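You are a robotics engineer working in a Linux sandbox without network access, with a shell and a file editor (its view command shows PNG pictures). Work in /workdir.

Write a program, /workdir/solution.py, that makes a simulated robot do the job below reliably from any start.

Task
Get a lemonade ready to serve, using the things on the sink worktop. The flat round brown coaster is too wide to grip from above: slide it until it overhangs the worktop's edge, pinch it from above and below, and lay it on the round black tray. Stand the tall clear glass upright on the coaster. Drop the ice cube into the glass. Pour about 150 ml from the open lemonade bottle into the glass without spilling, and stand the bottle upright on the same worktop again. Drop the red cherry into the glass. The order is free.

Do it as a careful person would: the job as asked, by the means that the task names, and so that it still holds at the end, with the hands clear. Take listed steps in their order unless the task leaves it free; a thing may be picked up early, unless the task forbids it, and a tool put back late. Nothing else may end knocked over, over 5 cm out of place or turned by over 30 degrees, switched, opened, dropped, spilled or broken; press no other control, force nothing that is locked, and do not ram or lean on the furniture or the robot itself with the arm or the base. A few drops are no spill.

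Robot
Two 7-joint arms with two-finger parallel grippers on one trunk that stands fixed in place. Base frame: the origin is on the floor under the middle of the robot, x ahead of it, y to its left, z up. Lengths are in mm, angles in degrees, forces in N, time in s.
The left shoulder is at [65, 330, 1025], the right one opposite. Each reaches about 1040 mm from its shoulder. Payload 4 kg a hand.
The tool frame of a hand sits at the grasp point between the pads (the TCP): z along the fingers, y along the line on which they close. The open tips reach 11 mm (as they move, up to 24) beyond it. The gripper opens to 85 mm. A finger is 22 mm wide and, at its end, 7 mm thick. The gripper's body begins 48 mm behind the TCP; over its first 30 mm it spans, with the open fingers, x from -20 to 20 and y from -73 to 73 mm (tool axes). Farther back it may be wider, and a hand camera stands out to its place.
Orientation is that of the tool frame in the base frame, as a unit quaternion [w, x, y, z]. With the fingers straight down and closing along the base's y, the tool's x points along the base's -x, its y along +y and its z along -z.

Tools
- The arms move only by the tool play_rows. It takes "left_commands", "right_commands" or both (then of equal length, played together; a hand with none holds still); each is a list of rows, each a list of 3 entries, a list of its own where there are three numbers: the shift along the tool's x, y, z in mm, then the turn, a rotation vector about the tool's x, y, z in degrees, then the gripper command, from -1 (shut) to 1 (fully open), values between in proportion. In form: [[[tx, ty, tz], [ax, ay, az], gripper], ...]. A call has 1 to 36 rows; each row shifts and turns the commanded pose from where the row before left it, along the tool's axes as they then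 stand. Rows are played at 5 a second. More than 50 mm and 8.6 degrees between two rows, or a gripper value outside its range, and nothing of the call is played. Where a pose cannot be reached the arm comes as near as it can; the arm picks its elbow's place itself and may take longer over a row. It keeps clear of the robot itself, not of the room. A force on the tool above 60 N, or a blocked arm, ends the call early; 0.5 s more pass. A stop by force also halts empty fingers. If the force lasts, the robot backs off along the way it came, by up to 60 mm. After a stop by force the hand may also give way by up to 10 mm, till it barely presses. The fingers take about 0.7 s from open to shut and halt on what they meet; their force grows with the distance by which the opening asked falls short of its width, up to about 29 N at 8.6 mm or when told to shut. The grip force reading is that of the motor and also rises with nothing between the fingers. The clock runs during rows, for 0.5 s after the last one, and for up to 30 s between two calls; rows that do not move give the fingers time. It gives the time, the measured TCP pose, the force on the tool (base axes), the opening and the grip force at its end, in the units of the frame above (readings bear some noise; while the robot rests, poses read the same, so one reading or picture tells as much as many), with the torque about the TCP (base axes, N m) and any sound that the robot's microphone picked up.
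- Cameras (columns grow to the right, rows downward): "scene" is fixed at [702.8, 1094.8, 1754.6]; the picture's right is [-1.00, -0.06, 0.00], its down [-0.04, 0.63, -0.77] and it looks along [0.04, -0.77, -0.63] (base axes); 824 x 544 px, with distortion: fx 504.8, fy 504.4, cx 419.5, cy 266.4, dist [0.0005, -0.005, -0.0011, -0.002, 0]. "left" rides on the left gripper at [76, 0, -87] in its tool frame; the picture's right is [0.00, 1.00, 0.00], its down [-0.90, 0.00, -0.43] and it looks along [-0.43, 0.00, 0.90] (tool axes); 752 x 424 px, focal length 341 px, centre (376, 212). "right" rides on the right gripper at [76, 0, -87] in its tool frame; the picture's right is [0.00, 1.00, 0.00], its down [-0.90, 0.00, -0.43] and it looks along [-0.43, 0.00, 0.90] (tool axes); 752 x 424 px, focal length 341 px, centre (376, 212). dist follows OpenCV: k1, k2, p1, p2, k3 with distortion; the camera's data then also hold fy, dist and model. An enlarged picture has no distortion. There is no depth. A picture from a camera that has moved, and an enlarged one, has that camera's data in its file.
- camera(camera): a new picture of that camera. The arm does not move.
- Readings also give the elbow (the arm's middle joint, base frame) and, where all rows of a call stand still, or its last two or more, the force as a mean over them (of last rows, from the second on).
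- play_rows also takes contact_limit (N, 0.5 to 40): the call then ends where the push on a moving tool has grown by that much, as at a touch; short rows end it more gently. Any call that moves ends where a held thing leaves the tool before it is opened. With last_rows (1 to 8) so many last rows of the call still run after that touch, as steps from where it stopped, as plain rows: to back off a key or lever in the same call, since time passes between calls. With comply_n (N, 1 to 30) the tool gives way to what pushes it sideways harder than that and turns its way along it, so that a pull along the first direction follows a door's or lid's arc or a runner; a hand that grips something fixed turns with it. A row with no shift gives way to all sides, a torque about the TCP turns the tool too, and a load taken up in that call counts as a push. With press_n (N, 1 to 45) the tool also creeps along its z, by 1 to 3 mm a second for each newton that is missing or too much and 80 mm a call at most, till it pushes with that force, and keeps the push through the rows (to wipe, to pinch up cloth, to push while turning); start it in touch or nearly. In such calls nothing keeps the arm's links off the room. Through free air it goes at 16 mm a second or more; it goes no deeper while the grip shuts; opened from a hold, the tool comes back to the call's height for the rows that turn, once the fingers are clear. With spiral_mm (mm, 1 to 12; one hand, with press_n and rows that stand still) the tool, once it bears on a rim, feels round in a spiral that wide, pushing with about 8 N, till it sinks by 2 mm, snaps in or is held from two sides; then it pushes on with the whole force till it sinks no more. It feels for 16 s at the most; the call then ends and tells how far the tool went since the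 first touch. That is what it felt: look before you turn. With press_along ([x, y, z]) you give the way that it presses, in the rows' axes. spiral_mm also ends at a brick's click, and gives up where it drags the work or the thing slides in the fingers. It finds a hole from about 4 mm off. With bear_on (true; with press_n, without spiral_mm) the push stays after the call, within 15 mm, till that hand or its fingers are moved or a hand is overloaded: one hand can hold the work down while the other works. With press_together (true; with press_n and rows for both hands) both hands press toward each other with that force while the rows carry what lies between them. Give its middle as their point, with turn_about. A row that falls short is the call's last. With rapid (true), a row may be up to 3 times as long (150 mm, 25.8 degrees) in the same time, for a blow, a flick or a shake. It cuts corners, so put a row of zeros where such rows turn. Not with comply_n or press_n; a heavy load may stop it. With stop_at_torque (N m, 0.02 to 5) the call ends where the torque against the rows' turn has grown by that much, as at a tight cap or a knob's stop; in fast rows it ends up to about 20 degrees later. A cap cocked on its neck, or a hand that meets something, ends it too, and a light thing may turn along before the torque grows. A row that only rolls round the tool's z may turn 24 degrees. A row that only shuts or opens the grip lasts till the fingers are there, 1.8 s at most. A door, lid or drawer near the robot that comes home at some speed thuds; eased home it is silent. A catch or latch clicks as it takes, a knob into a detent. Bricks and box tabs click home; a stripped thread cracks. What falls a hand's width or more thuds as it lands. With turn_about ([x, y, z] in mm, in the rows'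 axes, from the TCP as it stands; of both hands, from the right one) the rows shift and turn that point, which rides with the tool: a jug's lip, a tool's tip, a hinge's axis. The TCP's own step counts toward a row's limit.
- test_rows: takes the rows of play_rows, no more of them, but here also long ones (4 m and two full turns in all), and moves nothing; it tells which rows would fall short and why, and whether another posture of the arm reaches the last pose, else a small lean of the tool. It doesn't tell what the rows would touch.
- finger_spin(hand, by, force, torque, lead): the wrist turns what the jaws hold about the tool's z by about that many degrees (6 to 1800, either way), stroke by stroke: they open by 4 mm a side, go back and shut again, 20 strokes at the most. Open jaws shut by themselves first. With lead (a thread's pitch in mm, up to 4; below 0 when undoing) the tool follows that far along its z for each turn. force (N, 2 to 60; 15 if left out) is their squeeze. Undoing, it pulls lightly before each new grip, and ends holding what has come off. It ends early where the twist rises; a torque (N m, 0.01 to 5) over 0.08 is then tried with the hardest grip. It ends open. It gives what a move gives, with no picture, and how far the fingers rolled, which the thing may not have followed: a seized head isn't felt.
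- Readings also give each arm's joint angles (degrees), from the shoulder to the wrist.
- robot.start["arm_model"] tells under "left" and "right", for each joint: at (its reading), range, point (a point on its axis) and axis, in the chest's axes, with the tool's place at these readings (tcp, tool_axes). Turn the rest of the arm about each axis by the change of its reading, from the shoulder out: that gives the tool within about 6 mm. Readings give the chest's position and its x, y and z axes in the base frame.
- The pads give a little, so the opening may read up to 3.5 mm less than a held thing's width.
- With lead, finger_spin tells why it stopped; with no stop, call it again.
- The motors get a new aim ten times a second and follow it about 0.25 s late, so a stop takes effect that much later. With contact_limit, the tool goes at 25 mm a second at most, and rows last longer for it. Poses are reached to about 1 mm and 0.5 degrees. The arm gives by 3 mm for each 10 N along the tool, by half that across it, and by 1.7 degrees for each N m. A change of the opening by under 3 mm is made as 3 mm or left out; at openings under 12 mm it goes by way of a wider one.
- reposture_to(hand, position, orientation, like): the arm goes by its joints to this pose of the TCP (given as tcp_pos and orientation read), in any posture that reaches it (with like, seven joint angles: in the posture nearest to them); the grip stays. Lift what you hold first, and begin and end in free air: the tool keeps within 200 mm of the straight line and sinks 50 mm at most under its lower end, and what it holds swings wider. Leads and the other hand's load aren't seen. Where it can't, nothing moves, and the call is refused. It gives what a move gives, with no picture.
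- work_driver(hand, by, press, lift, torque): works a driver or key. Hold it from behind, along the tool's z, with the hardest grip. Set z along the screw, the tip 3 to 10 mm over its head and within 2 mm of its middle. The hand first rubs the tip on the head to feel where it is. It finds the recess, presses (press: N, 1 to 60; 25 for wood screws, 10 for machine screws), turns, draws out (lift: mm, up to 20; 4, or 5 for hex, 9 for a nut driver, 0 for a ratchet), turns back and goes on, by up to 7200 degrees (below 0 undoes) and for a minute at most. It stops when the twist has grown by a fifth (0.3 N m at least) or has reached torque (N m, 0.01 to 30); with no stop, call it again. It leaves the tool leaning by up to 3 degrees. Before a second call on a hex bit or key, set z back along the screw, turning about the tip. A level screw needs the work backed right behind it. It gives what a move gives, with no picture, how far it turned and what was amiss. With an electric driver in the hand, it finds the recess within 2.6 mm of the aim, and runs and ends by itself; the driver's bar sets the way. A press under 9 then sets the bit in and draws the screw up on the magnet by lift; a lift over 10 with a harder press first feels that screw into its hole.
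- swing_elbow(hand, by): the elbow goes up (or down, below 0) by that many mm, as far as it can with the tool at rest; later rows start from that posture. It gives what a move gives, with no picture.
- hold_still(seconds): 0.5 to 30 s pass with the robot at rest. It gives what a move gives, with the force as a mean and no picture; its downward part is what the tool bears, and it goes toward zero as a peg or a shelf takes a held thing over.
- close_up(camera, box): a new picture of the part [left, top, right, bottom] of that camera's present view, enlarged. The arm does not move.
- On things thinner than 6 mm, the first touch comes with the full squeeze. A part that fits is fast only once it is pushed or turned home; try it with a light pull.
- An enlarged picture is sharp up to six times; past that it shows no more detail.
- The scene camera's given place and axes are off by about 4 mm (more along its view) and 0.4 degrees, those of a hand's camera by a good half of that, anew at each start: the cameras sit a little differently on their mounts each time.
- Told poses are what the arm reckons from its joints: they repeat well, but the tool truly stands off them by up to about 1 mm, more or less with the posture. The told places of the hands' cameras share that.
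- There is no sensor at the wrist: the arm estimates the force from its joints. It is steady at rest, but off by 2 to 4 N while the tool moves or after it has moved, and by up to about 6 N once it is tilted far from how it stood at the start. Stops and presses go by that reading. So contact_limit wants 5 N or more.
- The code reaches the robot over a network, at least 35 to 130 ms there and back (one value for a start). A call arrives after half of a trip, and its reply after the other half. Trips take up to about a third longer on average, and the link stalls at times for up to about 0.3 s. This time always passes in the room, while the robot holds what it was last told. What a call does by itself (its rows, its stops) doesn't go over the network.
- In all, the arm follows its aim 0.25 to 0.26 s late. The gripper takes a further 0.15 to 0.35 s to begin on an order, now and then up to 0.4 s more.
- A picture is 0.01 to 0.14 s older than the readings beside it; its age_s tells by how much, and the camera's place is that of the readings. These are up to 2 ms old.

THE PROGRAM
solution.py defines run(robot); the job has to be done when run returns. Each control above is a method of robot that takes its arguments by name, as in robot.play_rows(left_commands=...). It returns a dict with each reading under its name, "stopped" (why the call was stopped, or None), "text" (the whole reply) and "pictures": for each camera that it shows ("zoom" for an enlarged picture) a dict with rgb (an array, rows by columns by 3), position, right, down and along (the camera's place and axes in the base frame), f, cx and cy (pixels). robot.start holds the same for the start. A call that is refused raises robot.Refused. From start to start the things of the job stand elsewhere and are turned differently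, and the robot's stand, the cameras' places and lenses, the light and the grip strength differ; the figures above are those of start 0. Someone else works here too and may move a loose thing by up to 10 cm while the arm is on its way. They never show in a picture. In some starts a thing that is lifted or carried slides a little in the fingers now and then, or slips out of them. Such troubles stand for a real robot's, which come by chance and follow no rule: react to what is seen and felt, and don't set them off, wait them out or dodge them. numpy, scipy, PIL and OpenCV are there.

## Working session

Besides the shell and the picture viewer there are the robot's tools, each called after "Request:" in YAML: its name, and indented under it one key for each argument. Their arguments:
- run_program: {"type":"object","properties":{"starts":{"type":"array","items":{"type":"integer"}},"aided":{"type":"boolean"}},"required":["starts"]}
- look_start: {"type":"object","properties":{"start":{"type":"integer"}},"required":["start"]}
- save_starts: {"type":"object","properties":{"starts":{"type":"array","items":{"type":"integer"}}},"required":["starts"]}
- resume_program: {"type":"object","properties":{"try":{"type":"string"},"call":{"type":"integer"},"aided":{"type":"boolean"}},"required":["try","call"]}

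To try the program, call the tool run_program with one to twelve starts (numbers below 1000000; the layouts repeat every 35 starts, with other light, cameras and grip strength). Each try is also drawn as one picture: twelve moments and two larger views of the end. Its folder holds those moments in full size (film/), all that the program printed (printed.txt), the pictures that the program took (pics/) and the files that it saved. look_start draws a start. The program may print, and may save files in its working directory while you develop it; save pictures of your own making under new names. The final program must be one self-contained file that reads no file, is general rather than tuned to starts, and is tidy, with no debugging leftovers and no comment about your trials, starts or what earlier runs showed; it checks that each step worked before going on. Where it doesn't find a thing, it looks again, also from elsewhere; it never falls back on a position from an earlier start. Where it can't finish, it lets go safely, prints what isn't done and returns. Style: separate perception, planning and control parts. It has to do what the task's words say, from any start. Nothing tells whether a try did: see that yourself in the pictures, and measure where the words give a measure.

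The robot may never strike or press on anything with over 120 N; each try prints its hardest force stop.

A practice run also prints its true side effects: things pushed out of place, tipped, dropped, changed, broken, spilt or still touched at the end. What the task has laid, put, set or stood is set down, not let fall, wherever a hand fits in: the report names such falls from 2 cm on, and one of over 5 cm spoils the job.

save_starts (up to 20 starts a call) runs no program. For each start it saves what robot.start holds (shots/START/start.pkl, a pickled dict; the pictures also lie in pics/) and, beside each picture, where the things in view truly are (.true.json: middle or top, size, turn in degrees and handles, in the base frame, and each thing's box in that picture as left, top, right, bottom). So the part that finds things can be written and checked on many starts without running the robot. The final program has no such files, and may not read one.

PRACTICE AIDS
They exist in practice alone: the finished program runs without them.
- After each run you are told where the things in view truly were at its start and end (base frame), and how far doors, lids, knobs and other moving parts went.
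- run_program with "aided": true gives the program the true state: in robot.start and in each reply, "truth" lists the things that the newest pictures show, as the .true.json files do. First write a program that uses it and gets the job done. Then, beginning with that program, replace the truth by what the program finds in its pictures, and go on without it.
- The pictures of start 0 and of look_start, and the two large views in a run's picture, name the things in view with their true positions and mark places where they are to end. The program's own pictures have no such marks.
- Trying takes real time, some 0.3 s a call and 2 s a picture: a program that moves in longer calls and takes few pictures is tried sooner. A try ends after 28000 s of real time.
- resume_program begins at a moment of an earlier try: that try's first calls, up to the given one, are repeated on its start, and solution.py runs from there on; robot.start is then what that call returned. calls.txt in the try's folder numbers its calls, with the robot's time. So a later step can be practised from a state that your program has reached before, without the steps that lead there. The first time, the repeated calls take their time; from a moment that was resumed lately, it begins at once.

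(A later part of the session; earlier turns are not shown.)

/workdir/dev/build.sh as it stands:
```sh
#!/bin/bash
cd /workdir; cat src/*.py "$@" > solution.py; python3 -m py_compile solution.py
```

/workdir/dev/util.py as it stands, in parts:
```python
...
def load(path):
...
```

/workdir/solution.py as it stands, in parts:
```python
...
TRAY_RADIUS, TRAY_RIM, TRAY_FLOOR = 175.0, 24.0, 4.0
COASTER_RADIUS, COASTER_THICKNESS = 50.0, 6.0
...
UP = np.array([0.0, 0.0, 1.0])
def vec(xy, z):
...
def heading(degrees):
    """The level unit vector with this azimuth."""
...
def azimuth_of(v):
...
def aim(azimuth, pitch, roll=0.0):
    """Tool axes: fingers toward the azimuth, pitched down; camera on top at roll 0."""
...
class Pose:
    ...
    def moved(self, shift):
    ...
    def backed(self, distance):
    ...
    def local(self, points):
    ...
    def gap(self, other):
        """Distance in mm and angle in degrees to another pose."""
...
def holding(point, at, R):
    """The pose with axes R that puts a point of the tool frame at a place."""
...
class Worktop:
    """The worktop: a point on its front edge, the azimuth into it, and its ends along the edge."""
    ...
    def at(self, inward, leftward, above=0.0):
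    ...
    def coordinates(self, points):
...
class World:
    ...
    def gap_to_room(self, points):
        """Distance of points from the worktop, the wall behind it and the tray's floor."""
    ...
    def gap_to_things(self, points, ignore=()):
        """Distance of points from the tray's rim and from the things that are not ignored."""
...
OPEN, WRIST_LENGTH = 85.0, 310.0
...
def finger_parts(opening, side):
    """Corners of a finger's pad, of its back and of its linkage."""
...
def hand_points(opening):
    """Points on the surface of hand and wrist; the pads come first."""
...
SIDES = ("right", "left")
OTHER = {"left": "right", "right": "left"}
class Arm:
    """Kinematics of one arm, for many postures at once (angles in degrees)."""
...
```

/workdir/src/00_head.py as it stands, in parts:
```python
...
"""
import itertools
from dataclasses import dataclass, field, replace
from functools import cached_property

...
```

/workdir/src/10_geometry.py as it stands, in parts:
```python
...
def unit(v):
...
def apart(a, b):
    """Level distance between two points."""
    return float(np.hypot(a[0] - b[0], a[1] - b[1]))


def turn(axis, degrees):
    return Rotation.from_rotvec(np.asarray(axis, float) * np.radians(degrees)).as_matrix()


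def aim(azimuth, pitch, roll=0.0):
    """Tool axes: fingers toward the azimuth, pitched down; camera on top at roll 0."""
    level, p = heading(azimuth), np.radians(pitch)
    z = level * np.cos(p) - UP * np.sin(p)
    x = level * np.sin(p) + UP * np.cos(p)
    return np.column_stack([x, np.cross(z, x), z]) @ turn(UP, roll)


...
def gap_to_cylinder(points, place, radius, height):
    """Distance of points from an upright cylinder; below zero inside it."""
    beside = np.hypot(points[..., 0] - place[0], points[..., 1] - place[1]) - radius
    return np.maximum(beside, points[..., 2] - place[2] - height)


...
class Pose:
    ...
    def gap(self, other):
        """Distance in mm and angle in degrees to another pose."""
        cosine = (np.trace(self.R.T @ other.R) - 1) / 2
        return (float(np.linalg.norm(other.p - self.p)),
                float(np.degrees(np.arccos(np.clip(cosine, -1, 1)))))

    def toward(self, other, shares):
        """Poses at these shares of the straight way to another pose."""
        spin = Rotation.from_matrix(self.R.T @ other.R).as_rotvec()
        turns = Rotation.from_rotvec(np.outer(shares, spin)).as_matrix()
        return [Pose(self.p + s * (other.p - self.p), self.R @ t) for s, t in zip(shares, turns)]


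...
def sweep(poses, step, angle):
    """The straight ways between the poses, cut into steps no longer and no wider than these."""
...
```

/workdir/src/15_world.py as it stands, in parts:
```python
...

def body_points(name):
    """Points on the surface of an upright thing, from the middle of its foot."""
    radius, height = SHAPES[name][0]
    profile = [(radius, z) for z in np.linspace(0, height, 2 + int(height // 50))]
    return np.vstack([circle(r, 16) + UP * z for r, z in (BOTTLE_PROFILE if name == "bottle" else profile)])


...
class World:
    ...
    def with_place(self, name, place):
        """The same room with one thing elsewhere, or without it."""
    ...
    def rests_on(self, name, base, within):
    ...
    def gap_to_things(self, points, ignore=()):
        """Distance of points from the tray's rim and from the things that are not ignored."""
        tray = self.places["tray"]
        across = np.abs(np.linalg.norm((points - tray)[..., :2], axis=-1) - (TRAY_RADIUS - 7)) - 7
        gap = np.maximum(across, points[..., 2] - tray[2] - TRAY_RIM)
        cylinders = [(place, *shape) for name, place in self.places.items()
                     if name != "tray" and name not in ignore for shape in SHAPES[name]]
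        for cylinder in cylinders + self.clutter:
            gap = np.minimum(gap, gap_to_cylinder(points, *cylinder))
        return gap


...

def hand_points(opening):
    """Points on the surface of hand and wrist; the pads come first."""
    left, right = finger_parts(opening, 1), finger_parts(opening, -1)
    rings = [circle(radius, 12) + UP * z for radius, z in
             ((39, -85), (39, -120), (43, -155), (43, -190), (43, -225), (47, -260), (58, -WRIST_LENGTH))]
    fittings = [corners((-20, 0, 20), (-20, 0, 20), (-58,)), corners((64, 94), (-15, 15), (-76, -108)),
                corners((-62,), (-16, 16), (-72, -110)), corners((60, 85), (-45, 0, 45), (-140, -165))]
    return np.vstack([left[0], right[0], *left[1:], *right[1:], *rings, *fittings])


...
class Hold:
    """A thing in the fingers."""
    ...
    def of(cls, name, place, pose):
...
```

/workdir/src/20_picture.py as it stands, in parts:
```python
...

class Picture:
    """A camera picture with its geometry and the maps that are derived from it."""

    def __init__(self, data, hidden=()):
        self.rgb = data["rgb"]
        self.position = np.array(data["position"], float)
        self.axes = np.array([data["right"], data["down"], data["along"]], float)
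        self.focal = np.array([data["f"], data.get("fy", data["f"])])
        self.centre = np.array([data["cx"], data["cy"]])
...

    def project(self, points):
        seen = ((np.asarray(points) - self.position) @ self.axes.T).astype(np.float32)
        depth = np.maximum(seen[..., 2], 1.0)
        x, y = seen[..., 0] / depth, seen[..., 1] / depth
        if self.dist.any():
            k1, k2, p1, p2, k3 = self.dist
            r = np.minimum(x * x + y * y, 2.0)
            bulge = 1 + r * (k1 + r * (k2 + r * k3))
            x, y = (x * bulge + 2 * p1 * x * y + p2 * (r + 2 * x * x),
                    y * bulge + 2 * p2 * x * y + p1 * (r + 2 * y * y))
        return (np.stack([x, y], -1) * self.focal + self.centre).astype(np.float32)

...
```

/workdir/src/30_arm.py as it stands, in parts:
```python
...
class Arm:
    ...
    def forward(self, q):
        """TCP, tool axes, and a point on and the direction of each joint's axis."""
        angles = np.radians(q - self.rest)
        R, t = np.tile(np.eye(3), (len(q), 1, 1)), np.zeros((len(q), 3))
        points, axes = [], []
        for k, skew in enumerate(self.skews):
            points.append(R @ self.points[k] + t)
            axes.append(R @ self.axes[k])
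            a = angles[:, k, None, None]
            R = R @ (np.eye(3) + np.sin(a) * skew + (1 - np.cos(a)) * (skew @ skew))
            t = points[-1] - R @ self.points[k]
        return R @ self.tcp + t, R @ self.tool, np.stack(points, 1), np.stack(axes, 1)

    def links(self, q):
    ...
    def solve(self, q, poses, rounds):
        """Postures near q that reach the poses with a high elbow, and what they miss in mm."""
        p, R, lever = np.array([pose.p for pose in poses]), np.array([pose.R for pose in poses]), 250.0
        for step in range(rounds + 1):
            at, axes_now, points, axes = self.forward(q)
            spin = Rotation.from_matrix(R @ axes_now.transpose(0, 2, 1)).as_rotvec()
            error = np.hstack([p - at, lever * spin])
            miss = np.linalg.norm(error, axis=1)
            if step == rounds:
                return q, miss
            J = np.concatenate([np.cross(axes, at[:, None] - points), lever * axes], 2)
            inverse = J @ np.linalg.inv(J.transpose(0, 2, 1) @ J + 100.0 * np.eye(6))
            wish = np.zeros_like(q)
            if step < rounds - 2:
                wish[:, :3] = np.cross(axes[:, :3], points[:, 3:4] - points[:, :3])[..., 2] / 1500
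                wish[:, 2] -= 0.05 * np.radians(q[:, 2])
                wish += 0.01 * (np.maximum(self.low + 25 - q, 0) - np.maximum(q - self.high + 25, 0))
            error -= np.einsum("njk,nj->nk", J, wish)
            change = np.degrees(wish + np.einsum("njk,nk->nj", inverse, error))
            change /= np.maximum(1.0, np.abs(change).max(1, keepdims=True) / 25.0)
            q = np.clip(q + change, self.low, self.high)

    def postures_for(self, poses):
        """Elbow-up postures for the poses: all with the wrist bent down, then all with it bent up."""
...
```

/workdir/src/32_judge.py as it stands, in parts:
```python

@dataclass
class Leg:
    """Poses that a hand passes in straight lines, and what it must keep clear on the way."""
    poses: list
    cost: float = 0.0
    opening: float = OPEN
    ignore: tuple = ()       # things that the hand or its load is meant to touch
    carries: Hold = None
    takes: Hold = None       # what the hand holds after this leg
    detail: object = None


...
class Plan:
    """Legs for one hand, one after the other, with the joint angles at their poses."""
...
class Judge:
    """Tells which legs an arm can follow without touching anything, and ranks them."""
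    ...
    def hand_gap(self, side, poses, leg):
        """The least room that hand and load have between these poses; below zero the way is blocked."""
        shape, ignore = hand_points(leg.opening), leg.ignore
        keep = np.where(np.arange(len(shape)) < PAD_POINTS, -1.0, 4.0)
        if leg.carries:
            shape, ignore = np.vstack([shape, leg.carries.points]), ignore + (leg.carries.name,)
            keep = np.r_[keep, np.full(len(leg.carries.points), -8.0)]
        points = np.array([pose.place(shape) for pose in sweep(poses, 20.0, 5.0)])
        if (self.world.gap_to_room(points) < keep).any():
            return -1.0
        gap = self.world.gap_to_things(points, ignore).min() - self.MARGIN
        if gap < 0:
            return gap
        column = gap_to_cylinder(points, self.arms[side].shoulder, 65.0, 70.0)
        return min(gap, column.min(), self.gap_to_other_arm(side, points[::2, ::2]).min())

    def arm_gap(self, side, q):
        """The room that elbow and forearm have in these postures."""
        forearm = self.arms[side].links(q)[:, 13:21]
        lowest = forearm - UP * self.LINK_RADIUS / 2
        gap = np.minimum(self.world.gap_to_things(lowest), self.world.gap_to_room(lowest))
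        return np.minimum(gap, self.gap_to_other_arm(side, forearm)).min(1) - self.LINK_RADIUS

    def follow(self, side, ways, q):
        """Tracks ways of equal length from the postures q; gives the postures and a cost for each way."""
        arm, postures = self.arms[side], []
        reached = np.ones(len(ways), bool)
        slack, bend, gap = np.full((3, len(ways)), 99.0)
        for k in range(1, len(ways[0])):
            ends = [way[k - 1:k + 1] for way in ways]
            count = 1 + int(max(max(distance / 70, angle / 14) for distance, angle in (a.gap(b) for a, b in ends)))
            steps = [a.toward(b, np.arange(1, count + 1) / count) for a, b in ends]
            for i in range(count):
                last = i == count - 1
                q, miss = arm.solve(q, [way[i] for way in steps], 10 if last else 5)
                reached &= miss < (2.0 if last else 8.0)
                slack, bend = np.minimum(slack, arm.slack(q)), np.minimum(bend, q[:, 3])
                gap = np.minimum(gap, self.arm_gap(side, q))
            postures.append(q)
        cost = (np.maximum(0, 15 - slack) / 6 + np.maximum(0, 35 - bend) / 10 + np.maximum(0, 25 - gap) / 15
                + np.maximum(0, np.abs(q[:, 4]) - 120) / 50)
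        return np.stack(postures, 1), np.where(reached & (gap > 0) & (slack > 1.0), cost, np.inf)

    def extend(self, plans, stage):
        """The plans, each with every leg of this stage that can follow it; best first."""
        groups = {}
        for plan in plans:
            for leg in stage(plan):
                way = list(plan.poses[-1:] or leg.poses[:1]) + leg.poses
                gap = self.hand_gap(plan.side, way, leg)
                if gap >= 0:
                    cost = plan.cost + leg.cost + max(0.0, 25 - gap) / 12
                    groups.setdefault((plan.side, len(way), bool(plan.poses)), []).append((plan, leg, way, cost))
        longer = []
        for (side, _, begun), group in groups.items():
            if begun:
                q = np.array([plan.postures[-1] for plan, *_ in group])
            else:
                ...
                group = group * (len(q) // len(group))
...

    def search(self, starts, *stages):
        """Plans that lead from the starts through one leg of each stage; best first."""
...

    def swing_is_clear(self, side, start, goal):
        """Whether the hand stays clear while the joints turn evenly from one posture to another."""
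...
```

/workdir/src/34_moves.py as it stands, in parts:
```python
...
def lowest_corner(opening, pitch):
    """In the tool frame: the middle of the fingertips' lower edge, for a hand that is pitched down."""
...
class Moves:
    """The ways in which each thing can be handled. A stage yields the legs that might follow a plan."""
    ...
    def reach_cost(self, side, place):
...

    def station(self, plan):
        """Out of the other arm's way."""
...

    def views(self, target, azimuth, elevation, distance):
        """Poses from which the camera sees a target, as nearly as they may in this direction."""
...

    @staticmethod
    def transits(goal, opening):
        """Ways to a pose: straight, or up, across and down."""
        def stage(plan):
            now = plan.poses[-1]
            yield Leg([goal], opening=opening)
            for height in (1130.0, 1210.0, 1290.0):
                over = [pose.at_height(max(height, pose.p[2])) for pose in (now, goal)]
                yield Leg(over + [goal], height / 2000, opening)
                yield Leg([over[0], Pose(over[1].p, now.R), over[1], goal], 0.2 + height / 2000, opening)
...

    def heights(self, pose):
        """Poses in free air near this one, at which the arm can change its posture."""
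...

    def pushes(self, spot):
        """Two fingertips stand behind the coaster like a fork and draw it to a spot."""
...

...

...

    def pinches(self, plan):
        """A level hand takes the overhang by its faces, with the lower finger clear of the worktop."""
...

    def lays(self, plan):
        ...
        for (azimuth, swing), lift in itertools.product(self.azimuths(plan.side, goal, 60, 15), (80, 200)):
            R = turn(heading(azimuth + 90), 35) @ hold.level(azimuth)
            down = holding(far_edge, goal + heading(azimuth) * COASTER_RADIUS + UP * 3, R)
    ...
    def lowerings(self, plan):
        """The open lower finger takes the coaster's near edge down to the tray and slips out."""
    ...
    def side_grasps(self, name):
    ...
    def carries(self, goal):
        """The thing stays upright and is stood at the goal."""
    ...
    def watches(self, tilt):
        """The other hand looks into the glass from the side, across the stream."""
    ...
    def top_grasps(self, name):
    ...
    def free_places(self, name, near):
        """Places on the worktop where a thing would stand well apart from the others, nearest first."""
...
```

```bash
cd /workdir
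python3 - <<'EOF'
s=open('src/34_moves.py').read()
a=s.index('    def pushes(self, spot):');b=s.index('    def pinches(')
s=s[:a]+'''    def forks(self, slant):
        """Two fingertips are stood behind the coaster, to draw it to the edge at this slant."""
        place, azimuth = self.world.places["coaster"], self.world.worktop.azimuth + slant
        seated = np.sqrt(COASTER_RADIUS ** 2 - (self.FORK_OPENING / 2) ** 2)

        def stage(plan):
            for pitch in (75, 88, 60, 50):
                start = holding(lowest_corner(self.FORK_OPENING, pitch),
                                place + heading(azimuth) * (seated + 20) + UP * 1.5, aim(azimuth, pitch))
                touching = start.moved(-heading(azimuth) * (20 - 4.5 / np.tan(np.radians(pitch))))
                poses = [start.moved(-heading(azimuth) * back + UP * rise)
                         for back, rise in ((130, 130), (70, 60), (0, 25), (0, 0))]
                yield Leg(poses, abs(pitch - 75) / 30 + abs(slant) / 30 + self.reach_cost(plan.side, place),
                          self.FORK_OPENING, ("coaster",), takes=Hold.of("coaster", place, touching))
        return stage

    def draws(self, plan):
        now, worktop = plan.poses[-1], self.world.worktop
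        pull = -heading(plan.hold.azimuth)
        inside = worktop.coordinates(now.place(plan.hold.foot))[0]
        end = now.moved(pull * (inside - self.RESTS_INSIDE) / (-pull @ heading(worktop.azimuth)))
        if worktop.coordinates(end.place(plan.hold.foot))[1] > worktop.right_end + COASTER_RADIUS:
            yield Leg([end], 0.0, self.FORK_OPENING, carries=plan.hold)

    def leaves(self, plan):
        ahead = heading(plan.hold.azimuth)
        clear = plan.poses[-1].moved(ahead * 8)
        yield Leg([clear, clear.moved(UP * 30), clear.moved(UP * 110 - ahead * 50)], 0.0, self.FORK_OPENING,
                  ("coaster",))

'''+s[b:]
open('src/34_moves.py','w').write(s)
s=open('src/32_judge.py').read()
s=s.replace('''    def arm_gap(self''','''    def clearance(self, pose, opening):
        """The room that an empty hand has in this pose."""
        points = pose.place(hand_points(opening))
        return min(self.world.gap_to_room(points).min(), self.world.gap_to_things(points).min())

    def arm_gap(self''')
open('src/32_judge.py','w').write(s)
s=open('src/20_picture.py').read()
a=s.index('class Picture:');b=s.index('    def project(')
s=s[:a]+'''class Camera:
    """Where a camera stands and how it maps the room."""

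    def __init__(self, data):
        self.position = np.array(data["position"], float)
        self.axes = np.array([data["right"], data["down"], data["along"]], float)
        self.focal = np.array([data["f"], data.get("fy", data["f"])])
        self.centre = np.array([data["cx"], data["cy"]])
        self.dist = np.array(data.get("dist", np.zeros(5)), float)
        self.size = np.array(data["rgb"].shape[1::-1])

'''+s[b:]
s=s.replace('''    @staticmethod
    def sample(''','''    def box_around(self, points):
        """The part of the picture, in its own proportions, that holds these points."""
        pixels = np.clip(self.project(points), 0, self.size)
        share = np.clip((np.ptp(pixels, axis=0) / self.size).max(), 1 / 6, 1.0)
        corner = np.clip((pixels.min(0) + pixels.max(0) - share * self.size) / 2, 0, (1 - share) * self.size)
        return [int(value) for value in (*corner, *(corner + share * self.size))]


class Picture(Camera):
    """A picture and the maps that are derived from it."""

    def __init__(self, data, hidden=()):
        """hidden: the corners of bodies that are known to block the view."""
        super().__init__(data)
        self.rgb = data["rgb"]
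        self.free = np.ones(self.rgb.shape[:2], np.float32)
        for part in hidden:
            outline = cv2.convexHull(np.clip(self.project(part), -4000, 4000).astype(np.int32))
            cv2.fillConvexPoly(self.free, outline, 0.0)

    @staticmethod
    def sample(''')
open('src/20_picture.py','w').write(s)
EOF
cat > src/36_planner.py <<'EOF'


class Planner:
    """Chooses the hand and the poses for a step. Each method gives its plans best first."""

    def __init__(self, arms, world, bystanders):
        self.arms, self.world, self.bystanders = arms, world, bystanders
        self.moves, self.judge = Moves(arms, world), Judge(arms, world, bystanders)

    def supposing(self, name, place):
        return Planner(self.arms, self.world.with_place(name, place), self.bystanders)

    def by_either_hand(self, *stages, sides=SIDES):
        return sorted((plan for side in sides for plan in self.judge.search([Plan(side)], *stages)),
                      key=lambda plan: plan.cost)

    def onward(self, state, *stages):
        """Plans that go on from where a hand is now."""
        return self.judge.search([state], *stages)

    # ---- the steps ----

    def push(self):
        """Draw the coaster to a place on the edge at which it can be pinched."""
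        plans, moves = [], self.moves
        for slant in sorted(range(-60, 61, 12), key=abs):
            pushes = self.by_either_hand(moves.forks(slant), moves.draws, moves.leaves)
            if pushes:
                spot = pushes[0].legs[1].poses[-1].place(pushes[0].hold.foot)
                pinches = self.supposing("coaster", spot).pinch()
                plans += [replace(push, cost=push.cost + pinches[0].cost) for push in pushes if pinches]
            if len(plans) > 10:
                break
        return sorted(plans, key=lambda plan: plan.cost)

    def pinch(self):
        return self.by_either_hand(self.moves.pinches, self.moves.lays, self.moves.lowerings)

    def shift(self, name, goal):
        return self.by_either_hand(self.moves.side_grasps(name), self.moves.carries(goal), self.moves.releases)

    def drop(self, name):
        return self.by_either_hand(self.moves.top_grasps(name), self.moves.drops)

    def pour(self):
        return self.by_either_hand(self.moves.side_grasps("bottle"), self.moves.pour_starts, self.moves.pours)

    def make_room(self, plan_step):
        """Plans that stand the glass or the bottle aside, if that frees the way for a step."""
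        for name in ("glass", "bottle"):
            if name not in self.world.places or self.world.rests_on(name, "tray", TRAY_RADIUS):
                continue
            if plan_step(self.supposing(name, None)):
                for place in self.moves.free_places(name, self.world.places[name])[:12]:
                    plans = self.shift(name, place)
                    if plans and plan_step(self.supposing(name, place)):
                        return plans
        return []

    # ---- getting there ----

    def escape(self, state, opening):
        """The short way out for a hand that stands too close to something; none if it stands free."""
        now = state.poses[-1]
        if self.judge.clearance(now, opening) > Judge.MARGIN + 4:
            return []
        ways = [[now, now.backed(back), now.backed(back).moved(UP * rise)]
                for back, rise in ((0, 110), (40, 90), (90, 60), (90, 0))]
        _, costs = self.judge.follow(state.side, ways, np.tile(state.postures[-1], (len(ways), 1)))
        room = [np.mean([min(self.judge.clearance(pose, opening), 20.0) for pose in sweep(way, 15.0, 5.0)])
                for way in ways]
        return ways[np.argmax(room - np.minimum(costs, 100.0))][1:]

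    def fits(self, plan, arrivals):
        """Of the ways that arrive at the plan's first pose, those that leave the arm able to go on with it."""
        if not arrivals:
            return []
        postures = np.array([plan.postures[0]] + [way.postures[-1] for way in arrivals])
        _, costs = self.judge.follow(plan.side, [plan.poses[:1] + plan.poses] * len(postures), postures)
        return [way for way, cost in zip(arrivals, costs[1:]) if cost < costs[0] + 0.8]

    def direct_way(self, state, plan):
        """Poses that lead to the plan's first pose without a change of posture, or None."""
        ways = self.fits(plan, self.onward(state, self.moves.transits(plan.poses[0])))
        return ways[0].poses[1:] if ways and ways[0].cost < 3.0 else None

    def way_with_swing(self, state, plan):
        """A way up into free air, and one that leads from there, in a new posture, down to the plan."""
        ups = self.onward(state, self.moves.heights(state.poses[-1]))
        downs = self.judge.search([Plan(plan.side)], self.moves.heights(plan.poses[0]),
                                  self.moves.transits(plan.poses[0]))
        pairs = sorted(itertools.product(ups, self.fits(plan, downs)), key=lambda pair: pair[0].cost + pair[1].cost)
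        return next(((up, down) for up, down in pairs
                     if self.judge.swing_is_clear(plan.side, up.postures[-1], down.postures[0])), None)
EOF
sed -i 's/    def transits(goal, opening):/    def transits(goal):/; s/yield Leg(\[goal\], opening=opening)/yield Leg([goal])/; s/height \/ 2000, opening)/height \/ 2000)/' src/34_moves.py
cat > src/40_control.py <<'EOF'


# ======================================================================
# Control
# ======================================================================

FAST, STEADY, SLOW, CREEP = (45.0, 8.0), (24.0, 4.5), (12.0, 3.0), (2.5, 1.0)   # mm and degrees a row
ROWS_A_CALL = 36
HELD_WIDTHS = {"coaster": (3, 10), "glass": (56, 68), "bottle": (52, 70), "ice": (21, 30), "cherry": (12, 25)}


class Trouble(Exception):
    """A step did not go as planned."""


class Link:
    """The calls to the robot, and its latest readings."""

    def __init__(self, robot):
        self.robot, self.readings = robot, robot.start

    def call(self, tool, **arguments):
        try:
            reply = getattr(self.robot, tool)(**arguments)
        except self.robot.Refused as refusal:
            raise Trouble(f"{tool} was refused: {refusal}") from refusal
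        if "left_tcp_pos" in reply:
            self.readings = reply
        return reply


class Hand:
    """One arm with its gripper and its camera."""

    def __init__(self, link, side):
        self.link, self.side = link, side
        self.opening, self.hold = OPEN, None
        first = link.readings["pictures"][side]
        self.lens = {**first, "position": self.pose.local(first["position"]),
                     **{axis: np.array(first[axis]) @ self.pose.R for axis in ("right", "down", "along")}}

    def reading(self, name):
        return self.link.readings[f"{self.side}_{name}"]

    @property
    def pose(self):
        w, x, y, z = self.reading("orientation")
        return Pose(np.array(self.reading("tcp_pos"), float), Rotation.from_quat([x, y, z, w]).as_matrix())

    @property
    def posture(self):
        return np.array(self.reading("joint angles"), float)

    @property
    def width(self):
        return float(np.clip(self.reading("gripper_width"), 0.0, OPEN))

    @property
    def state(self):
        """The hand as it is now, as the beginning of a plan."""
        return Plan(self.side, (self.pose,), (self.posture,), self.hold)

    def has(self, name):
        low, high = HELD_WIDTHS[name]
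        return low <= self.width <= high and self.reading("finger_force") > 5

    def rows(self, poses):
        """The rows that lead through these poses, the first of which is where the hand stands."""
        return [[a.local(b.p).tolist(), np.degrees(Rotation.from_matrix(a.R.T @ b.R).as_rotvec()).tolist(),
                 2 * self.opening / OPEN - 1] for a, b in zip(poses, poses[1:])]

    def play(self, rows, **options):
        return self.link.call("play_rows", **{f"{self.side}_commands": rows}, **options)

    def can_follow(self, poses):
        reply = self.link.call("test_rows", **{f"{self.side}_commands": self.rows([self.pose, *poses])})
        return "fall short" not in reply["text"]

    def move(self, poses, pace=FAST):
        """Goes through the poses in straight lines, and makes sure of the arrival and of the load."""
        passed = [self.pose]
        for pose in poses:
            if max(passed[-1].gap(pose)) > 0.7:
                passed += sweep([passed[-1], pose], *pace)
        rows = self.rows(passed)[1:]
        for begin in range(0, len(rows), ROWS_A_CALL):
            stopped = self.play(rows[begin:begin + ROWS_A_CALL])["stopped"]
            if stopped or (self.hold and not self.has(self.hold.name)):
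                raise Trouble(f"the {self.side} hand was stopped: {stopped or 'its load is gone'}")
        distance, angle = self.pose.gap(passed[-1])
        if distance > 8 or angle > 4:
            raise Trouble(f"the {self.side} hand fell short by {distance:.0f} mm and {angle:.0f} degrees")

    def feel(self, pose, force=7.0):
        """Creeps toward a pose until something is touched; tells whether something was."""
        rows = self.rows(sweep([self.pose, pose], *CREEP))
        for begin in range(0, len(rows), ROWS_A_CALL):
            if self.play(rows[begin:begin + ROWS_A_CALL], contact_limit=force)["stopped"]:
                return True
        return False

    def swing(self, pose, posture):
        x, y, z, w = Rotation.from_matrix(pose.R).as_quat().tolist()
        stopped = self.link.call("reposture_to", hand=self.side, position=pose.p.tolist(),
                                 orientation=[w, x, y, z], like=posture.tolist())["stopped"]
        if stopped:
            raise Trouble(f"the {self.side} arm was stopped: {stopped}")

    def open_to(self, opening):
        self.opening, self.hold = float(opening), None
        return self.play(self.rows([self.pose] * 2))

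    def take(self, hold):
        """Shuts the fingers and makes sure that the thing is between them."""
        wide = self.opening
        self.open_to(0.0)
        if not self.has(hold.name):
            width = self.width
            self.open_to(wide)
            raise Trouble(f"the fingers shut to {width:.0f} mm, which is not the {hold.name}")
        self.hold = hold

    def picture(self, around=None):
        """The camera's whole view, or the part of it around some points, enlarged."""
        pose = self.pose
        if around is None:
            data = self.link.call("camera", camera=self.side)["pictures"][self.side]
        else:
            box = Camera(self.lens).box_around(pose.local(around))
            data = self.link.call("close_up", camera=self.side, box=box)["pictures"]["zoom"]
        fingers = [finger_parts(self.width, side) for side in (1, -1)]
        hidden = [np.vstack(pair) for parts in fingers for pair in zip(parts, parts[1:3])]
        hidden += [np.vstack([parts[2], parts[2] - UP * 25]) for parts in fingers]
        return Picture(data, [pose.place(part) for part in hidden])
EOF
cat > src/50_job.py <<'EOF'


# ======================================================================
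# The job
# ======================================================================

class Changed(Trouble):
    """Something is not where the plan had it, so that a new plan is needed."""


class Crew:
    """Both hands, with what they know of the room: moves them about and keeps that knowledge fresh."""

    def __init__(self, robot):
        start = robot.start
        self.link = Link(robot)
        self.hands = {side: Hand(self.link, side) for side in SIDES}
        self.arms = {side: Arm(start["arm_model"][side], start["chest position"], start["chest axes"])
                     for side in SIDES}
        self.stations = {side: station(side, self.arms[side]) for side in SIDES}
        self.world = None

    def planner(self, **bystanders):
        """A planner that takes the idle arm to be at its station, unless postures are given for it."""
        return Planner(self.arms, self.world, {side: bystanders.get(side, self.stations[side].postures)
                                               for side in SIDES})

    def present_planner(self):
        return self.planner(**{side: [hand.posture] for side, hand in self.hands.items()})

    def onward(self, hand, *stages):
        """The best plan that goes on from where the hand is, and that the robot can follow."""
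        for plan in self.present_planner().onward(hand.state, *stages)[:6]:
            if hand.can_follow(plan.poses[1:]):
                return plan
        raise Trouble(f"the {hand.side} hand has no way to go on")

    # ---- moving a free hand ----

    def travel(self, plan, swing=False):
        """Brings a hand to the plan's first pose."""
        hand, planner = self.hands[plan.side], self.present_planner()
        hand.move(planner.escape(hand.state, hand.width), STEADY)
        hand.opening = plan.legs[0].opening
        way = None if swing else planner.direct_way(hand.state, plan)
        if way is None or not hand.can_follow([*way, *plan.poses[1:]]):
            found = planner.way_with_swing(hand.state, plan)
            if found is None:
                raise Trouble(f"the {hand.side} hand has no free way")
            up, down = found
            hand.move(up.poses[1:])
            hand.swing(down.poses[0], down.postures[0])
            way = down.poses[1:]
        hand.move(way)

    def stand_by(self, side):
        hand, plan = self.hands[side], self.stations[side]
        if not hand.hold and hand.pose.gap(plan.poses[0])[0] > 20:
            self.travel(plan)

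    def begin(self, plans, what):
        """Brings a hand to the beginning of the first plan that the robot can follow."""
        distinct = list({id(plan.legs[0]): plan for plan in reversed(plans)}.values())
        for plan in sorted(distinct, key=lambda plan: plan.cost)[:3]:
            self.stand_by(OTHER[plan.side])
            self.travel(plan)
            if self.hands[plan.side].can_follow(plan.poses):
                return plan
        raise Trouble(f"no way was found to {what}")
EOF
python3 - <<'EOF'
s=open('/workdir/src/34_moves.py').read()
a=s.index('    def station(self, plan):');b=s.index('    def views(')
s=s[:a]+s[b:]
s=s.replace('''@dataclass
class Tilt:''','''def station(side, arm):
    """A plan that has an idle hand out of the other arm's way."""
    outward = 55.0 if side == "left" else -55.0
    pose = Pose(arm.shoulder + heading(outward) * 400 + UP * 245, aim(outward, 70))
    return Plan(side, (pose,), (arm.postures_for([pose])[0],), legs=(Leg([pose]),))


@dataclass
class Tilt:''')
open('/workdir/src/34_moves.py','w').write(s)
EOF
cat > dev/t_plan.py <<'EOF'
import sys,time,pickle,json; sys.path.insert(0,'/workdir')
from solution import *
def true_world(s):
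    T={t['name']:t for t in json.load(open(f'/workdir/shots/{s}/pics/000_scene.true.json'))['things']}
    az=T['right sink unit worktop']['yaw']+90; tray=vec(T['round tray']['centre'],910)
    w=Worktop(tray-heading(az)*242,az,-546,627)
    names={'tray':'round tray','coaster':'coaster','glass':'tall glass','ice':'ice cube','bottle':'lemonade bottle','cherry':'cocktail cherry'}
    P={k:vec(T[v]['centre'],910) for k,v in names.items()}; P['cap']=w.at(242+130,350)
    return World(w,P,[(w.at(242+268,-160),60,270),(w.at(242+278,140),50,225)],T['ice cube']['yaw'])
def arms_of(s):
    d=pickle.load(open(f'/workdir/shots/{s}/start.pkl','rb'))
    return {k:Arm(d['arm_model'][k],d['chest position'],d['chest axes']) for k in SIDES}
def desc(plans,k=0):
    if not plans: return 'NONE'
    p=plans[0];R=p.legs[k].poses[-1].R;R2=p.poses[-1].R
    return '%s%.1f(%d,%d>%d)'%(p.side[0],p.cost,azimuth_of(R[:,2]+1e-3*R[:,0]),np.degrees(np.arcsin(-R[2,2])),azimuth_of(R2[:,2]))
if __name__=='__main__':
  for s in map(int,sys.argv[1:]) if sys.argv[1:] else range(35):
    W=true_world(s);arms=arms_of(s);by={k:station(k,arms[k]).postures for k in SIDES}
    t=time.time();pl=Planner(arms,W,by);out=[]
    a=pl.push();out.append('push '+desc(a))
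    if not a:
        r=pl.make_room(Planner.push);out.append('room '+desc(r))
    else:
        spot=a[0].legs[1].poses[-1].place(a[0].hold.foot);out.append('pinch '+desc(pl.supposing('coaster',spot).pinch()))
    pl=pl.supposing('coaster',W.places['tray']+UP*4)
    out.append('glass '+desc(pl.shift('glass',W.places['tray']+UP*10)))
    pl=pl.supposing('glass',W.places['tray']+UP*10)
    out.append('ice '+desc(pl.drop('ice')));out.append('ch '+desc(pl.drop('cherry')))
    p=pl.pour();out.append('pour '+desc(p))
    if p:
        w=Planner(arms,pl.world,{**by,p[0].side:p[0].postures[-7:]}).by_either_hand(pl.moves.watches(p[0].legs[-1].detail),sides=[OTHER[p[0].side]]);out.append('watch '+desc(w))
    print(s,' '.join(out),'%.0fs'%(time.time()-t),flush=True)
EOF
dev/build.sh; python3 dev/t_plan.py 0 1 17
```

```text
0 push NONE room NONE glass r2.4(5,10>28) ice l3.6(-66,50>-21) ch r3.0(19,50>28) pour l5.0(20,12>-10) watch r3.4(38,0>38) 88s
1 push NONE room NONE glass r2.4(-31,10>29) ice l3.2(-10,50>-22) ch r3.2(41,50>29) pour l5.2(32,12>-11) watch r3.6(7,0>7) 74s
17 push NONE room NONE glass r2.6(-19,39>22) ice l3.2(-41,50>-29) ch r3.1(51,50>22) pour l5.2(8,12>-18) watch r3.8(0,0>0) 46s
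```

```bash
cd /workdir; cat > /tmp/a.py <<'EOF'
import sys; sys.path.insert(0,'/workdir/dev')
from t_plan import *
W=true_world(0);arms=arms_of(0);by={k:station(k,arms[k]).postures for k in SIDES}
print(by)
pl=Planner(arms,W,by);m=pl.moves;J=pl.judge
a=J.extend([Plan('right')],m.forks(-24));print(len(a))
b=J.extend(a,m.draws);print(len(b))
c=J.extend(b,m.leaves);print(len(c))
spot=c[0].legs[1].poses[-1].place(c[0].hold.foot);print(spot)
pl=pl.supposing('coaster',spot);m=pl.moves;J=pl.judge
a=J.extend([Plan('right')],m.pinches);print(len(a))
b=J.extend(a[:8],m.lays);print(len(b))
c=J.extend(b,m.lowerings);print(len(c))
for p in b[:2]:
    leg=next(m.lowerings(p))
    for pose in [p.poses[-1]]+leg.poses:
        pts=pose.place(hand_points(leg.opening));g=pl.world.gap_to_room(pts);t=pl.world.gap_to_things(pts,('coaster',))
        print(pose.p.round(),g.min().round(1),hand_points(leg.opening)[g.argmin()],t.min().round(1),hand_points(leg.opening)[t.argmin()])
EOF
python3 /tmp/a.py
```

```text
{'right': (array([-55.1657882 ,   0.21693144,   0.09836812,  68.31554142,
        -0.09796807,  91.47396383,   0.26689426]),), 'left': (array([-5.51671377e+01,  2.03198704e-01,  1.00639245e-01,  6.83337836e+01,
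       -8.51475828e-02,  9.14563268e+01,  2.33646792e-01]),)}
4
4
4
[ 543.         -396.92236015  910.        ]
10
70
0
[742.  24. 982.] 38.1 [-11.          20.          24.03472626] 36.2 [-18.    64.6  -71.15]
[735.  17. 946.] 2.0 [-11.          20.          24.03472626] 16.3 [-18.    64.6  -71.15]
[720.   3. 946.] 2.0 [-11.          20.          24.03472626] 0.1 [-18.    64.6  -71.15]
[ 691.  -24. 1056.] 112.0 [-11.          20.          24.03472626] 92.0 [-11.          20.          24.03472626]
[742.  24. 982.] 38.1 [-11.         -20.          24.03472626] 36.2 [-18.   -64.6  -71.15]
[735.  17. 946.] 2.0 [-11.         -20.          24.03472626] 16.3 [ 18.   -64.6  -71.15]
[720.   3. 946.] 2.0 [-11.         -20.          24.03472626] 0.1 [-18.   -64.6  -71.15]
[ 691.  -24. 1056.] 112.0 [-11.         -20.          24.03472626] 92.0 [-11.         -20.          24.03472626]
```

```bash
cd /workdir; sed -i 's/R = turn(heading(azimuth + 90), 35)/R = turn(heading(azimuth + 90), 40)/' src/34_moves.py; dev/build.sh; export OMP_NUM_THREADS=1; python3 -m cProfile -s cumtime dev/t_plan.py 0 1 17 | head -50 | cut -c1-150
```

```text
0 push r8.4(0,50>0) pinch r6.1(29,0>28) glass r2.4(5,10>28) ice l3.6(-66,50>-21) ch r3.0(19,50>28) pour l5.0(20,12>-10) watch r3.4(38,0>38) 41s
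1 push r8.2(0,75>0) pinch l6.8(-30,0>-22) glass r2.4(-31,10>29) ice l3.2(-10,50>-22) ch r3.2(41,50>29) pour l5.2(32,12>-11) watch r3.6(7,0>7) 40s
17 push NONE room r2.6(-19,39>-4) glass r2.6(-19,39>22) ice l3.2(-41,50>-29) ch r3.1(51,50>22) pour l5.2(8,12>-18) watch r3.8(0,0>0) 74s
         23892188 function calls (23740244 primitive calls) in 156.381 seconds

   Ordered by: cumulative time

   ncalls  tottime  percall  cumtime  percall filename:lineno(function)
    402/1    0.012    0.000  156.742  156.742 {built-in method builtins.exec}
        1    0.015    0.015  156.742  156.742 t_plan.py:1(<module>)
87972/1074    0.158    0.000  155.340    0.145 {built-in method builtins.sorted}
       48    0.000    0.000  155.339    3.236 solution.py:950(by_either_hand)
     3196    0.008    0.000  155.334    0.049 solution.py:951(<genexpr>)
       93    0.032    0.000  155.326    1.670 solution.py:636(search)
      401    0.516    0.001  155.294    0.387 solution.py:612(extend)
    15569    2.030    0.000   87.056    0.006 solution.py:564(hand_gap)
      215    0.692    0.003   56.869    0.265 solution.py:592(follow)
        6    0.000    0.000   56.454    9.409 solution.py:979(drop)
     1730    9.062    0.005   43.789    0.025 solution.py:486(solve)
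        5    0.002    0.000   37.250    7.450 solution.py:960(push)
       11    0.000    0.000   34.203    3.109 solution.py:973(pinch)
   104052   15.300    0.000   32.810    0.000 solution.py:111(toward)
        3    0.000    0.000   30.296   10.099 solution.py:982(pour)
    17184    3.633    0.000   27.925    0.002 solution.py:219(gap_to_things)
        4    0.000    0.000   24.843    6.211 solution.py:976(shift)
    15569    0.800    0.000   24.697    0.002 solution.py:123(sweep)
   177532   23.632    0.000   23.632    0.000 solution.py:78(gap_to_cylinder)
        1    0.001    0.001   23.479   23.479 solution.py:985(make_room)
    17625   12.020    0.001   15.330    0.001 solution.py:466(forward)
   119897    6.433    0.000   12.039    0.000 numeric.py:2373(isclose)
    15569    0.953    0.000    8.108    0.001 solution.py:256(hand_points)
    14304    6.721    0.000    8.060    0.001 solution.py:561(gap_to_other_arm)
    17200    1.315    0.000    7.401    0.000 solution.py:213(gap_to_room)
    15845    6.872    0.000    7.357    0.000 _linalg.py:1689(svd)
   137263    3.547    0.000    6.939    0.000 _linalg.py:2623(norm)
   100244    2.416    0.000    6.591    0.000 solution.py:105(gap)
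   443488    5.672    0.000    5.828    0.000 solution.py:98(place)
   619209    5.745    0.000    5.745    0.000 {method 'reduce' of 'numpy.ufunc' objects}
       99    0.016    0.000    5.670    0.057 solution.py:508(postures_for)
   479588    1.656    0.000    5.044    0.000 fromnumeric.py:89(_wrapreduction_any_all)
    29155    1.684    0.000    4.496    0.000 numeric.py:1556(cross)
   359691    0.620    0.000    4.344    0.000 fromnumeric.py:2589(all)
   109773    1.893    0.000    3.934    0.000 solution.py:73(circle)
     1631    0.092    0.000    3.769    0.002 solution.py:585(arm_gap)
    17455    2.985    0.000    3.481    0.000 solution.py:172(coordinates)
   119897    2.097    0.000    3.362    0.000 _linalg.py:2380(det)
       57    0.008    0.000    2.882    0.051 __init__.py:1(<module>)
    14115    2.512    0.000    2.867    0.000 _linalg.py:557(inv)
   262963    0.488    0.000    2.715    0.000 fromnumeric.py:51(_wrapfunc)
   680879    2.436    0.000    2.436    0.000 {built-in method numpy.array}
```

```bash
cd /workdir
python3 - <<'EOF'
s=open('src/10_geometry.py').read()
s=s.replace('''    return Rotation.from_rotvec(np.asarray(axis, float) * np.radians(degrees)).as_matrix()
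''','''    return cv2.Rodrigues(np.asarray(axis, float) * np.radians(degrees))[0]


def rotation_vector(R):
    """The axis of a rotation, as long as its angle in degrees."""
    return np.degrees(cv2.Rodrigues(R)[0][:, 0])
''')
s=s.replace('''        spin = Rotation.from_matrix(self.R.T @ other.R).as_rotvec()
        turns = Rotation.from_rotvec(np.outer(shares, spin)).as_matrix()
        return [Pose(self.p + s * (other.p - self.p), self.R @ t) for s, t in zip(shares, turns)]''','''        spin = rotation_vector(self.R.T @ other.R)
        return [Pose(self.p + s * (other.p - self.p), self.R @ turn(spin, s)) for s in shares]''')
s=s.replace('''        cosine = (np.trace(self.R.T @ other.R) - 1) / 2
        return (float(np.linalg.norm(other.p - self.p)),
                float(np.degrees(np.arccos(np.clip(cosine, -1, 1)))))''','''        return math.hypot(*(other.p - self.p)), math.hypot(*rotation_vector(self.R.T @ other.R))''')
s=s.replace("return float(np.hypot(a[0] - b[0], a[1] - b[1]))","return math.hypot(a[0] - b[0], a[1] - b[1])")
s=s.replace("    beside = np.hypot(points[..., 0] - place[0], points[..., 1] - place[1]) - radius\n","    beside = np.sqrt((points[..., 0] - place[0]) ** 2 + (points[..., 1] - place[1]) ** 2) - radius\n")
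s=s.replace("    return np.column_stack([x, np.cross(z, x), z]) @ turn(UP, roll)","    return np.array([x, heading(azimuth - 90), z]).T @ turn(UP, roll)")
open('src/10_geometry.py','w').write(s)
s=open('src/00_head.py').read()
s=s.replace("import itertools\n","import itertools\nimport math\n").replace("from functools import cached_property","from functools import cached_property, lru_cache")
open('src/00_head.py','w').write(s)
s=open('src/15_world.py').read()
s=s.replace("def hand_points(","@lru_cache\ndef hand_points(").replace("def body_points(","@lru_cache\ndef body_points(")
s=s.replace("        across = np.abs(np.linalg.norm((points - tray)[..., :2], axis=-1) - (TRAY_RADIUS - 7)) - 7\n","        across = np.abs(gap_to_cylinder(points, tray, TRAY_RADIUS - 7, np.inf)) - 7\n")
open('src/15_world.py','w').write(s)
s=open('src/30_arm.py').read()
s=s.replace('''            spin = Rotation.from_matrix(R @ axes_now.transpose(0, 2, 1)).as_rotvec()
            error = np.hstack([p - at, lever * spin])
''','''            rest = R @ axes_now.transpose(0, 2, 1)
            sine = (rest - rest.transpose(0, 2, 1))[:, [2, 0, 1], [1, 2, 0]] / 2 + 1e-9
            angle = np.arctan2(np.linalg.norm(sine, axis=1), (np.trace(rest, axis1=1, axis2=2) - 1) / 2)
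            error = np.hstack([p - at, lever * angle[:, None] * unit(sine)])
''')
s=s.replace('''        R, t = np.tile(np.eye(3), (len(q), 1, 1)), np.zeros((len(q), 3))
        points, axes = [], []
        for k, skew in enumerate(self.skews):
            points.append(R @ self.points[k] + t)
            axes.append(R @ self.axes[k])
            a = angles[:, k, None, None]
            R = R @ (np.eye(3) + np.sin(a) * skew + (1 - np.cos(a)) * (skew @ skew))
            t = points[-1] - R @ self.points[k]
        return R @ self.tcp + t, R @ self.tool, np.stack(points, 1), np.stack(axes, 1)
''','''        R = np.eye(3) + np.sin(angles) * self.skews + (1 - np.cos(angles)) * (self.skews @ self.skews)
        for k in range(1, 7):
            R[:, k] = R[:, k - 1] @ R[:, k]
        spans = np.diff(np.vstack([self.points, self.tcp]), axis=0)
        ends = self.points[0] + np.cumsum((R @ spans[..., None])[..., 0], 1)
        points = np.concatenate([np.tile(self.points[0], (len(q), 1, 1)), ends[:, :-1]], 1)
        return ends[:, -1], R[:, -1] @ self.tool, points, (R @ self.axes[..., None])[..., 0]
''').replace("angles = np.radians(q - self.rest)","angles = np.radians(q - self.rest)[..., None, None]")
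open('src/30_arm.py','w').write(s)
s=open('src/32_judge.py').read()
a=s.index('    def extend(');b=s.index('    def swing_is_clear')
s=s[:a]+'''    def appended(self, side, offers):
        """For offers of (plan, leg, cost): the plans with the leg added, where it can be followed."""
        if offers[0][0].poses:
            q = np.array([plan.postures[-1] for plan, _, _ in offers])
        else:
            q = self.arms[side].postures_for([leg.poses[0] for _, leg, _ in offers])
            offers = offers * (len(q) // len(offers))
        longest = max(len(leg.poses) for _, leg, _ in offers)
        ways = [plan.way_along(leg) + leg.poses[-1:] * (longest - len(leg.poses)) for plan, leg, _ in offers]
        postures, costs = self.follow(side, ways, q)
        return [Plan(side, plan.poses + tuple(leg.poses), plan.postures + tuple(angles[:len(leg.poses)]),
                     leg.takes or plan.hold, plan.legs + (leg,), cost + more)
                for (plan, leg, cost), angles, more in zip(offers, postures, costs) if np.isfinite(more)]

    def extend(self, plans, stage, wanted):
        """The plans, each with a leg of this stage added; the likeliest are judged first, till there are enough."""
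        offers = sorted(((plan, leg) for plan in plans for leg in stage(plan)), key=lambda o: o[0].cost + o[1].cost)
        found, batch = [], []
        for index, (plan, leg) in enumerate(offers, 1):
            cost = plan.cost + leg.cost
            gap = self.hand_gap(plan.side, plan.way_along(leg), leg)
            if gap >= 0:
                batch.append((plan, leg, cost + max(0.0, 20 - gap) / 12))
            if batch and (len(batch) == 8 + 2 * wanted or index == len(offers)):
                found, batch = sorted(found + self.appended(plan.side, batch), key=lambda p: p.cost), []
                if len(found) >= wanted and found[0].cost < cost + 1.0:
                    break
        return found[:2 * wanted]

    def search(self, start, *stages):
        """Plans that lead from the start through one leg of each stage; best first."""
        for wanted in (3, 24):
            plans, exhausted = [start], True
            for stage in stages:
                plans = self.extend(plans, stage, wanted)
                exhausted &= len(plans) < wanted
            if plans or exhausted:
                break
        return plans

'''+s[b:]
s=s.replace('''    cost: float = 0.0


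class Judge''','''    cost: float = 0.0

    def way_along(self, leg):
        return list(self.poses[-1:] or leg.poses[:1]) + leg.poses


class Judge''')
s=s.replace("        points = np.array([pose.place(shape) for pose in sweep(poses, 20.0, 5.0)])\n","        passed = sweep(poses, 20.0, 5.0)\n        points = np.array([pose.p for pose in passed])[:, None] + shape @ np.array([pose.R.T for pose in passed])\n")
s=s.replace("points[::2, ::2]","points[::3, ::3]")
s=s.replace("q, miss = arm.solve(q, [way[i] for way in steps], 10 if last else 5)","q, miss = arm.solve(q, [way[i] for way in steps], 7 if last else 4)")
open('src/32_judge.py','w').write(s)
s=open('src/36_planner.py').read()
s=s.replace("self.judge.search([Plan(side)], *stages)","self.judge.search(Plan(side), *stages)").replace("self.judge.search([state], *stages)","self.judge.search(state, *stages)").replace("self.judge.search([Plan(plan.side)],","self.judge.search(Plan(plan.side),")
s=s.replace("if len(plans) > 10:","if plans and min(plan.cost for plan in plans) < 8.5 + abs(slant) / 12:")
open('src/36_planner.py','w').write(s)
s=open('src/40_control.py').read()
s=s.replace('''        return [[a.local(b.p).tolist(), np.degrees(Rotation.from_matrix(a.R.T @ b.R).as_rotvec()).tolist(),
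                 2 * self.opening / OPEN - 1] for a, b in zip(poses, poses[1:])]''','''        return [[a.local(b.p).tolist(), rotation_vector(a.R.T @ b.R).tolist(), 2 * self.opening / OPEN - 1]
                for a, b in zip(poses, poses[1:])]''')
open('src/40_control.py','w').write(s)
EOF
dev/build.sh; export OMP_NUM_THREADS=1; python3 -c "
import sys;sys.path.insert(0,'/workdir')
from solution import *
print(aim(0,90).round(2),aim(30,10).round(2),np.linalg.det(aim(30,10)))"; python3 -m cProfile -s tottime dev/t_plan.py 0 1 17 | head -24 | cut -c1-150
```

```text
[[ 1.  0.  0.]
 [ 0. -1.  0.]
 [ 0.  0. -1.]] [[ 0.15  0.5   0.85]
 [ 0.09 -0.87  0.49]
 [ 0.98  0.   -0.17]] 1.0
0 push r8.0(0,50>0) pinch r5.6(29,0>28) glass r2.4(5,10>28) ice l3.2(-66,50>-21) ch r2.6(19,50>28) pour l4.2(20,12>-10) watch r3.4(38,0>38) 6s
1 push r7.8(0,75>0) pinch l6.4(-30,0>-22) glass r2.4(-31,10>29) ice l2.8(-10,50>-22) ch r2.8(41,50>29) pour l4.2(-27,0>-22) watch r3.6(7,0>7) 11s
17 push NONE room r2.6(-19,39>-4) glass r2.6(-19,39>22) ice l2.8(-41,50>-29) ch r2.7(51,50>22) pour l4.3(8,12>-18) watch r3.8(0,0>0) 11s
         4082396 function calls (4014724 primitive calls) in 30.252 seconds

   Ordered by: internal time

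   ncalls  tottime  percall  cumtime  percall filename:lineno(function)
   108412    6.596    0.000    6.596    0.000 {Rodrigues}
     1288    2.396    0.002   10.680    0.008 solution.py:489(solve)
    40322    2.344    0.000    2.344    0.000 solution.py:84(gap_to_cylinder)
    11341    2.256    0.000    3.620    0.000 solution.py:471(forward)
    17471    1.723    0.000    7.165    0.000 solution.py:115(toward)
    14916    0.836    0.000    2.275    0.000 numeric.py:1556(cross)
     2794    0.777    0.000    1.085    0.000 solution.py:569(gap_to_other_arm)
     2336    0.692    0.000   10.873    0.005 solution.py:572(hand_gap)
    76326    0.624    0.000    3.849    0.000 solution.py:62(turn)
     8725    0.592    0.000    0.881    0.000 _linalg.py:557(inv)
    89496    0.501    0.000    0.743    0.000 numeric.py:1420(normalize_axis_tuple)
    57666    0.452    0.000    0.452    0.000 {method 'reduce' of 'numpy.ufunc' objects}
    14615    0.446    0.000    2.278    0.000 solution.py:111(gap)
     3534    0.404    0.000    2.386    0.001 solution.py:223(gap_to_things)
    44748    0.365    0.000    1.276    0.000 numeric.py:1482(moveaxis)
    32973    0.362    0.000    0.645    0.000 _linalg.py:2623(norm)
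```

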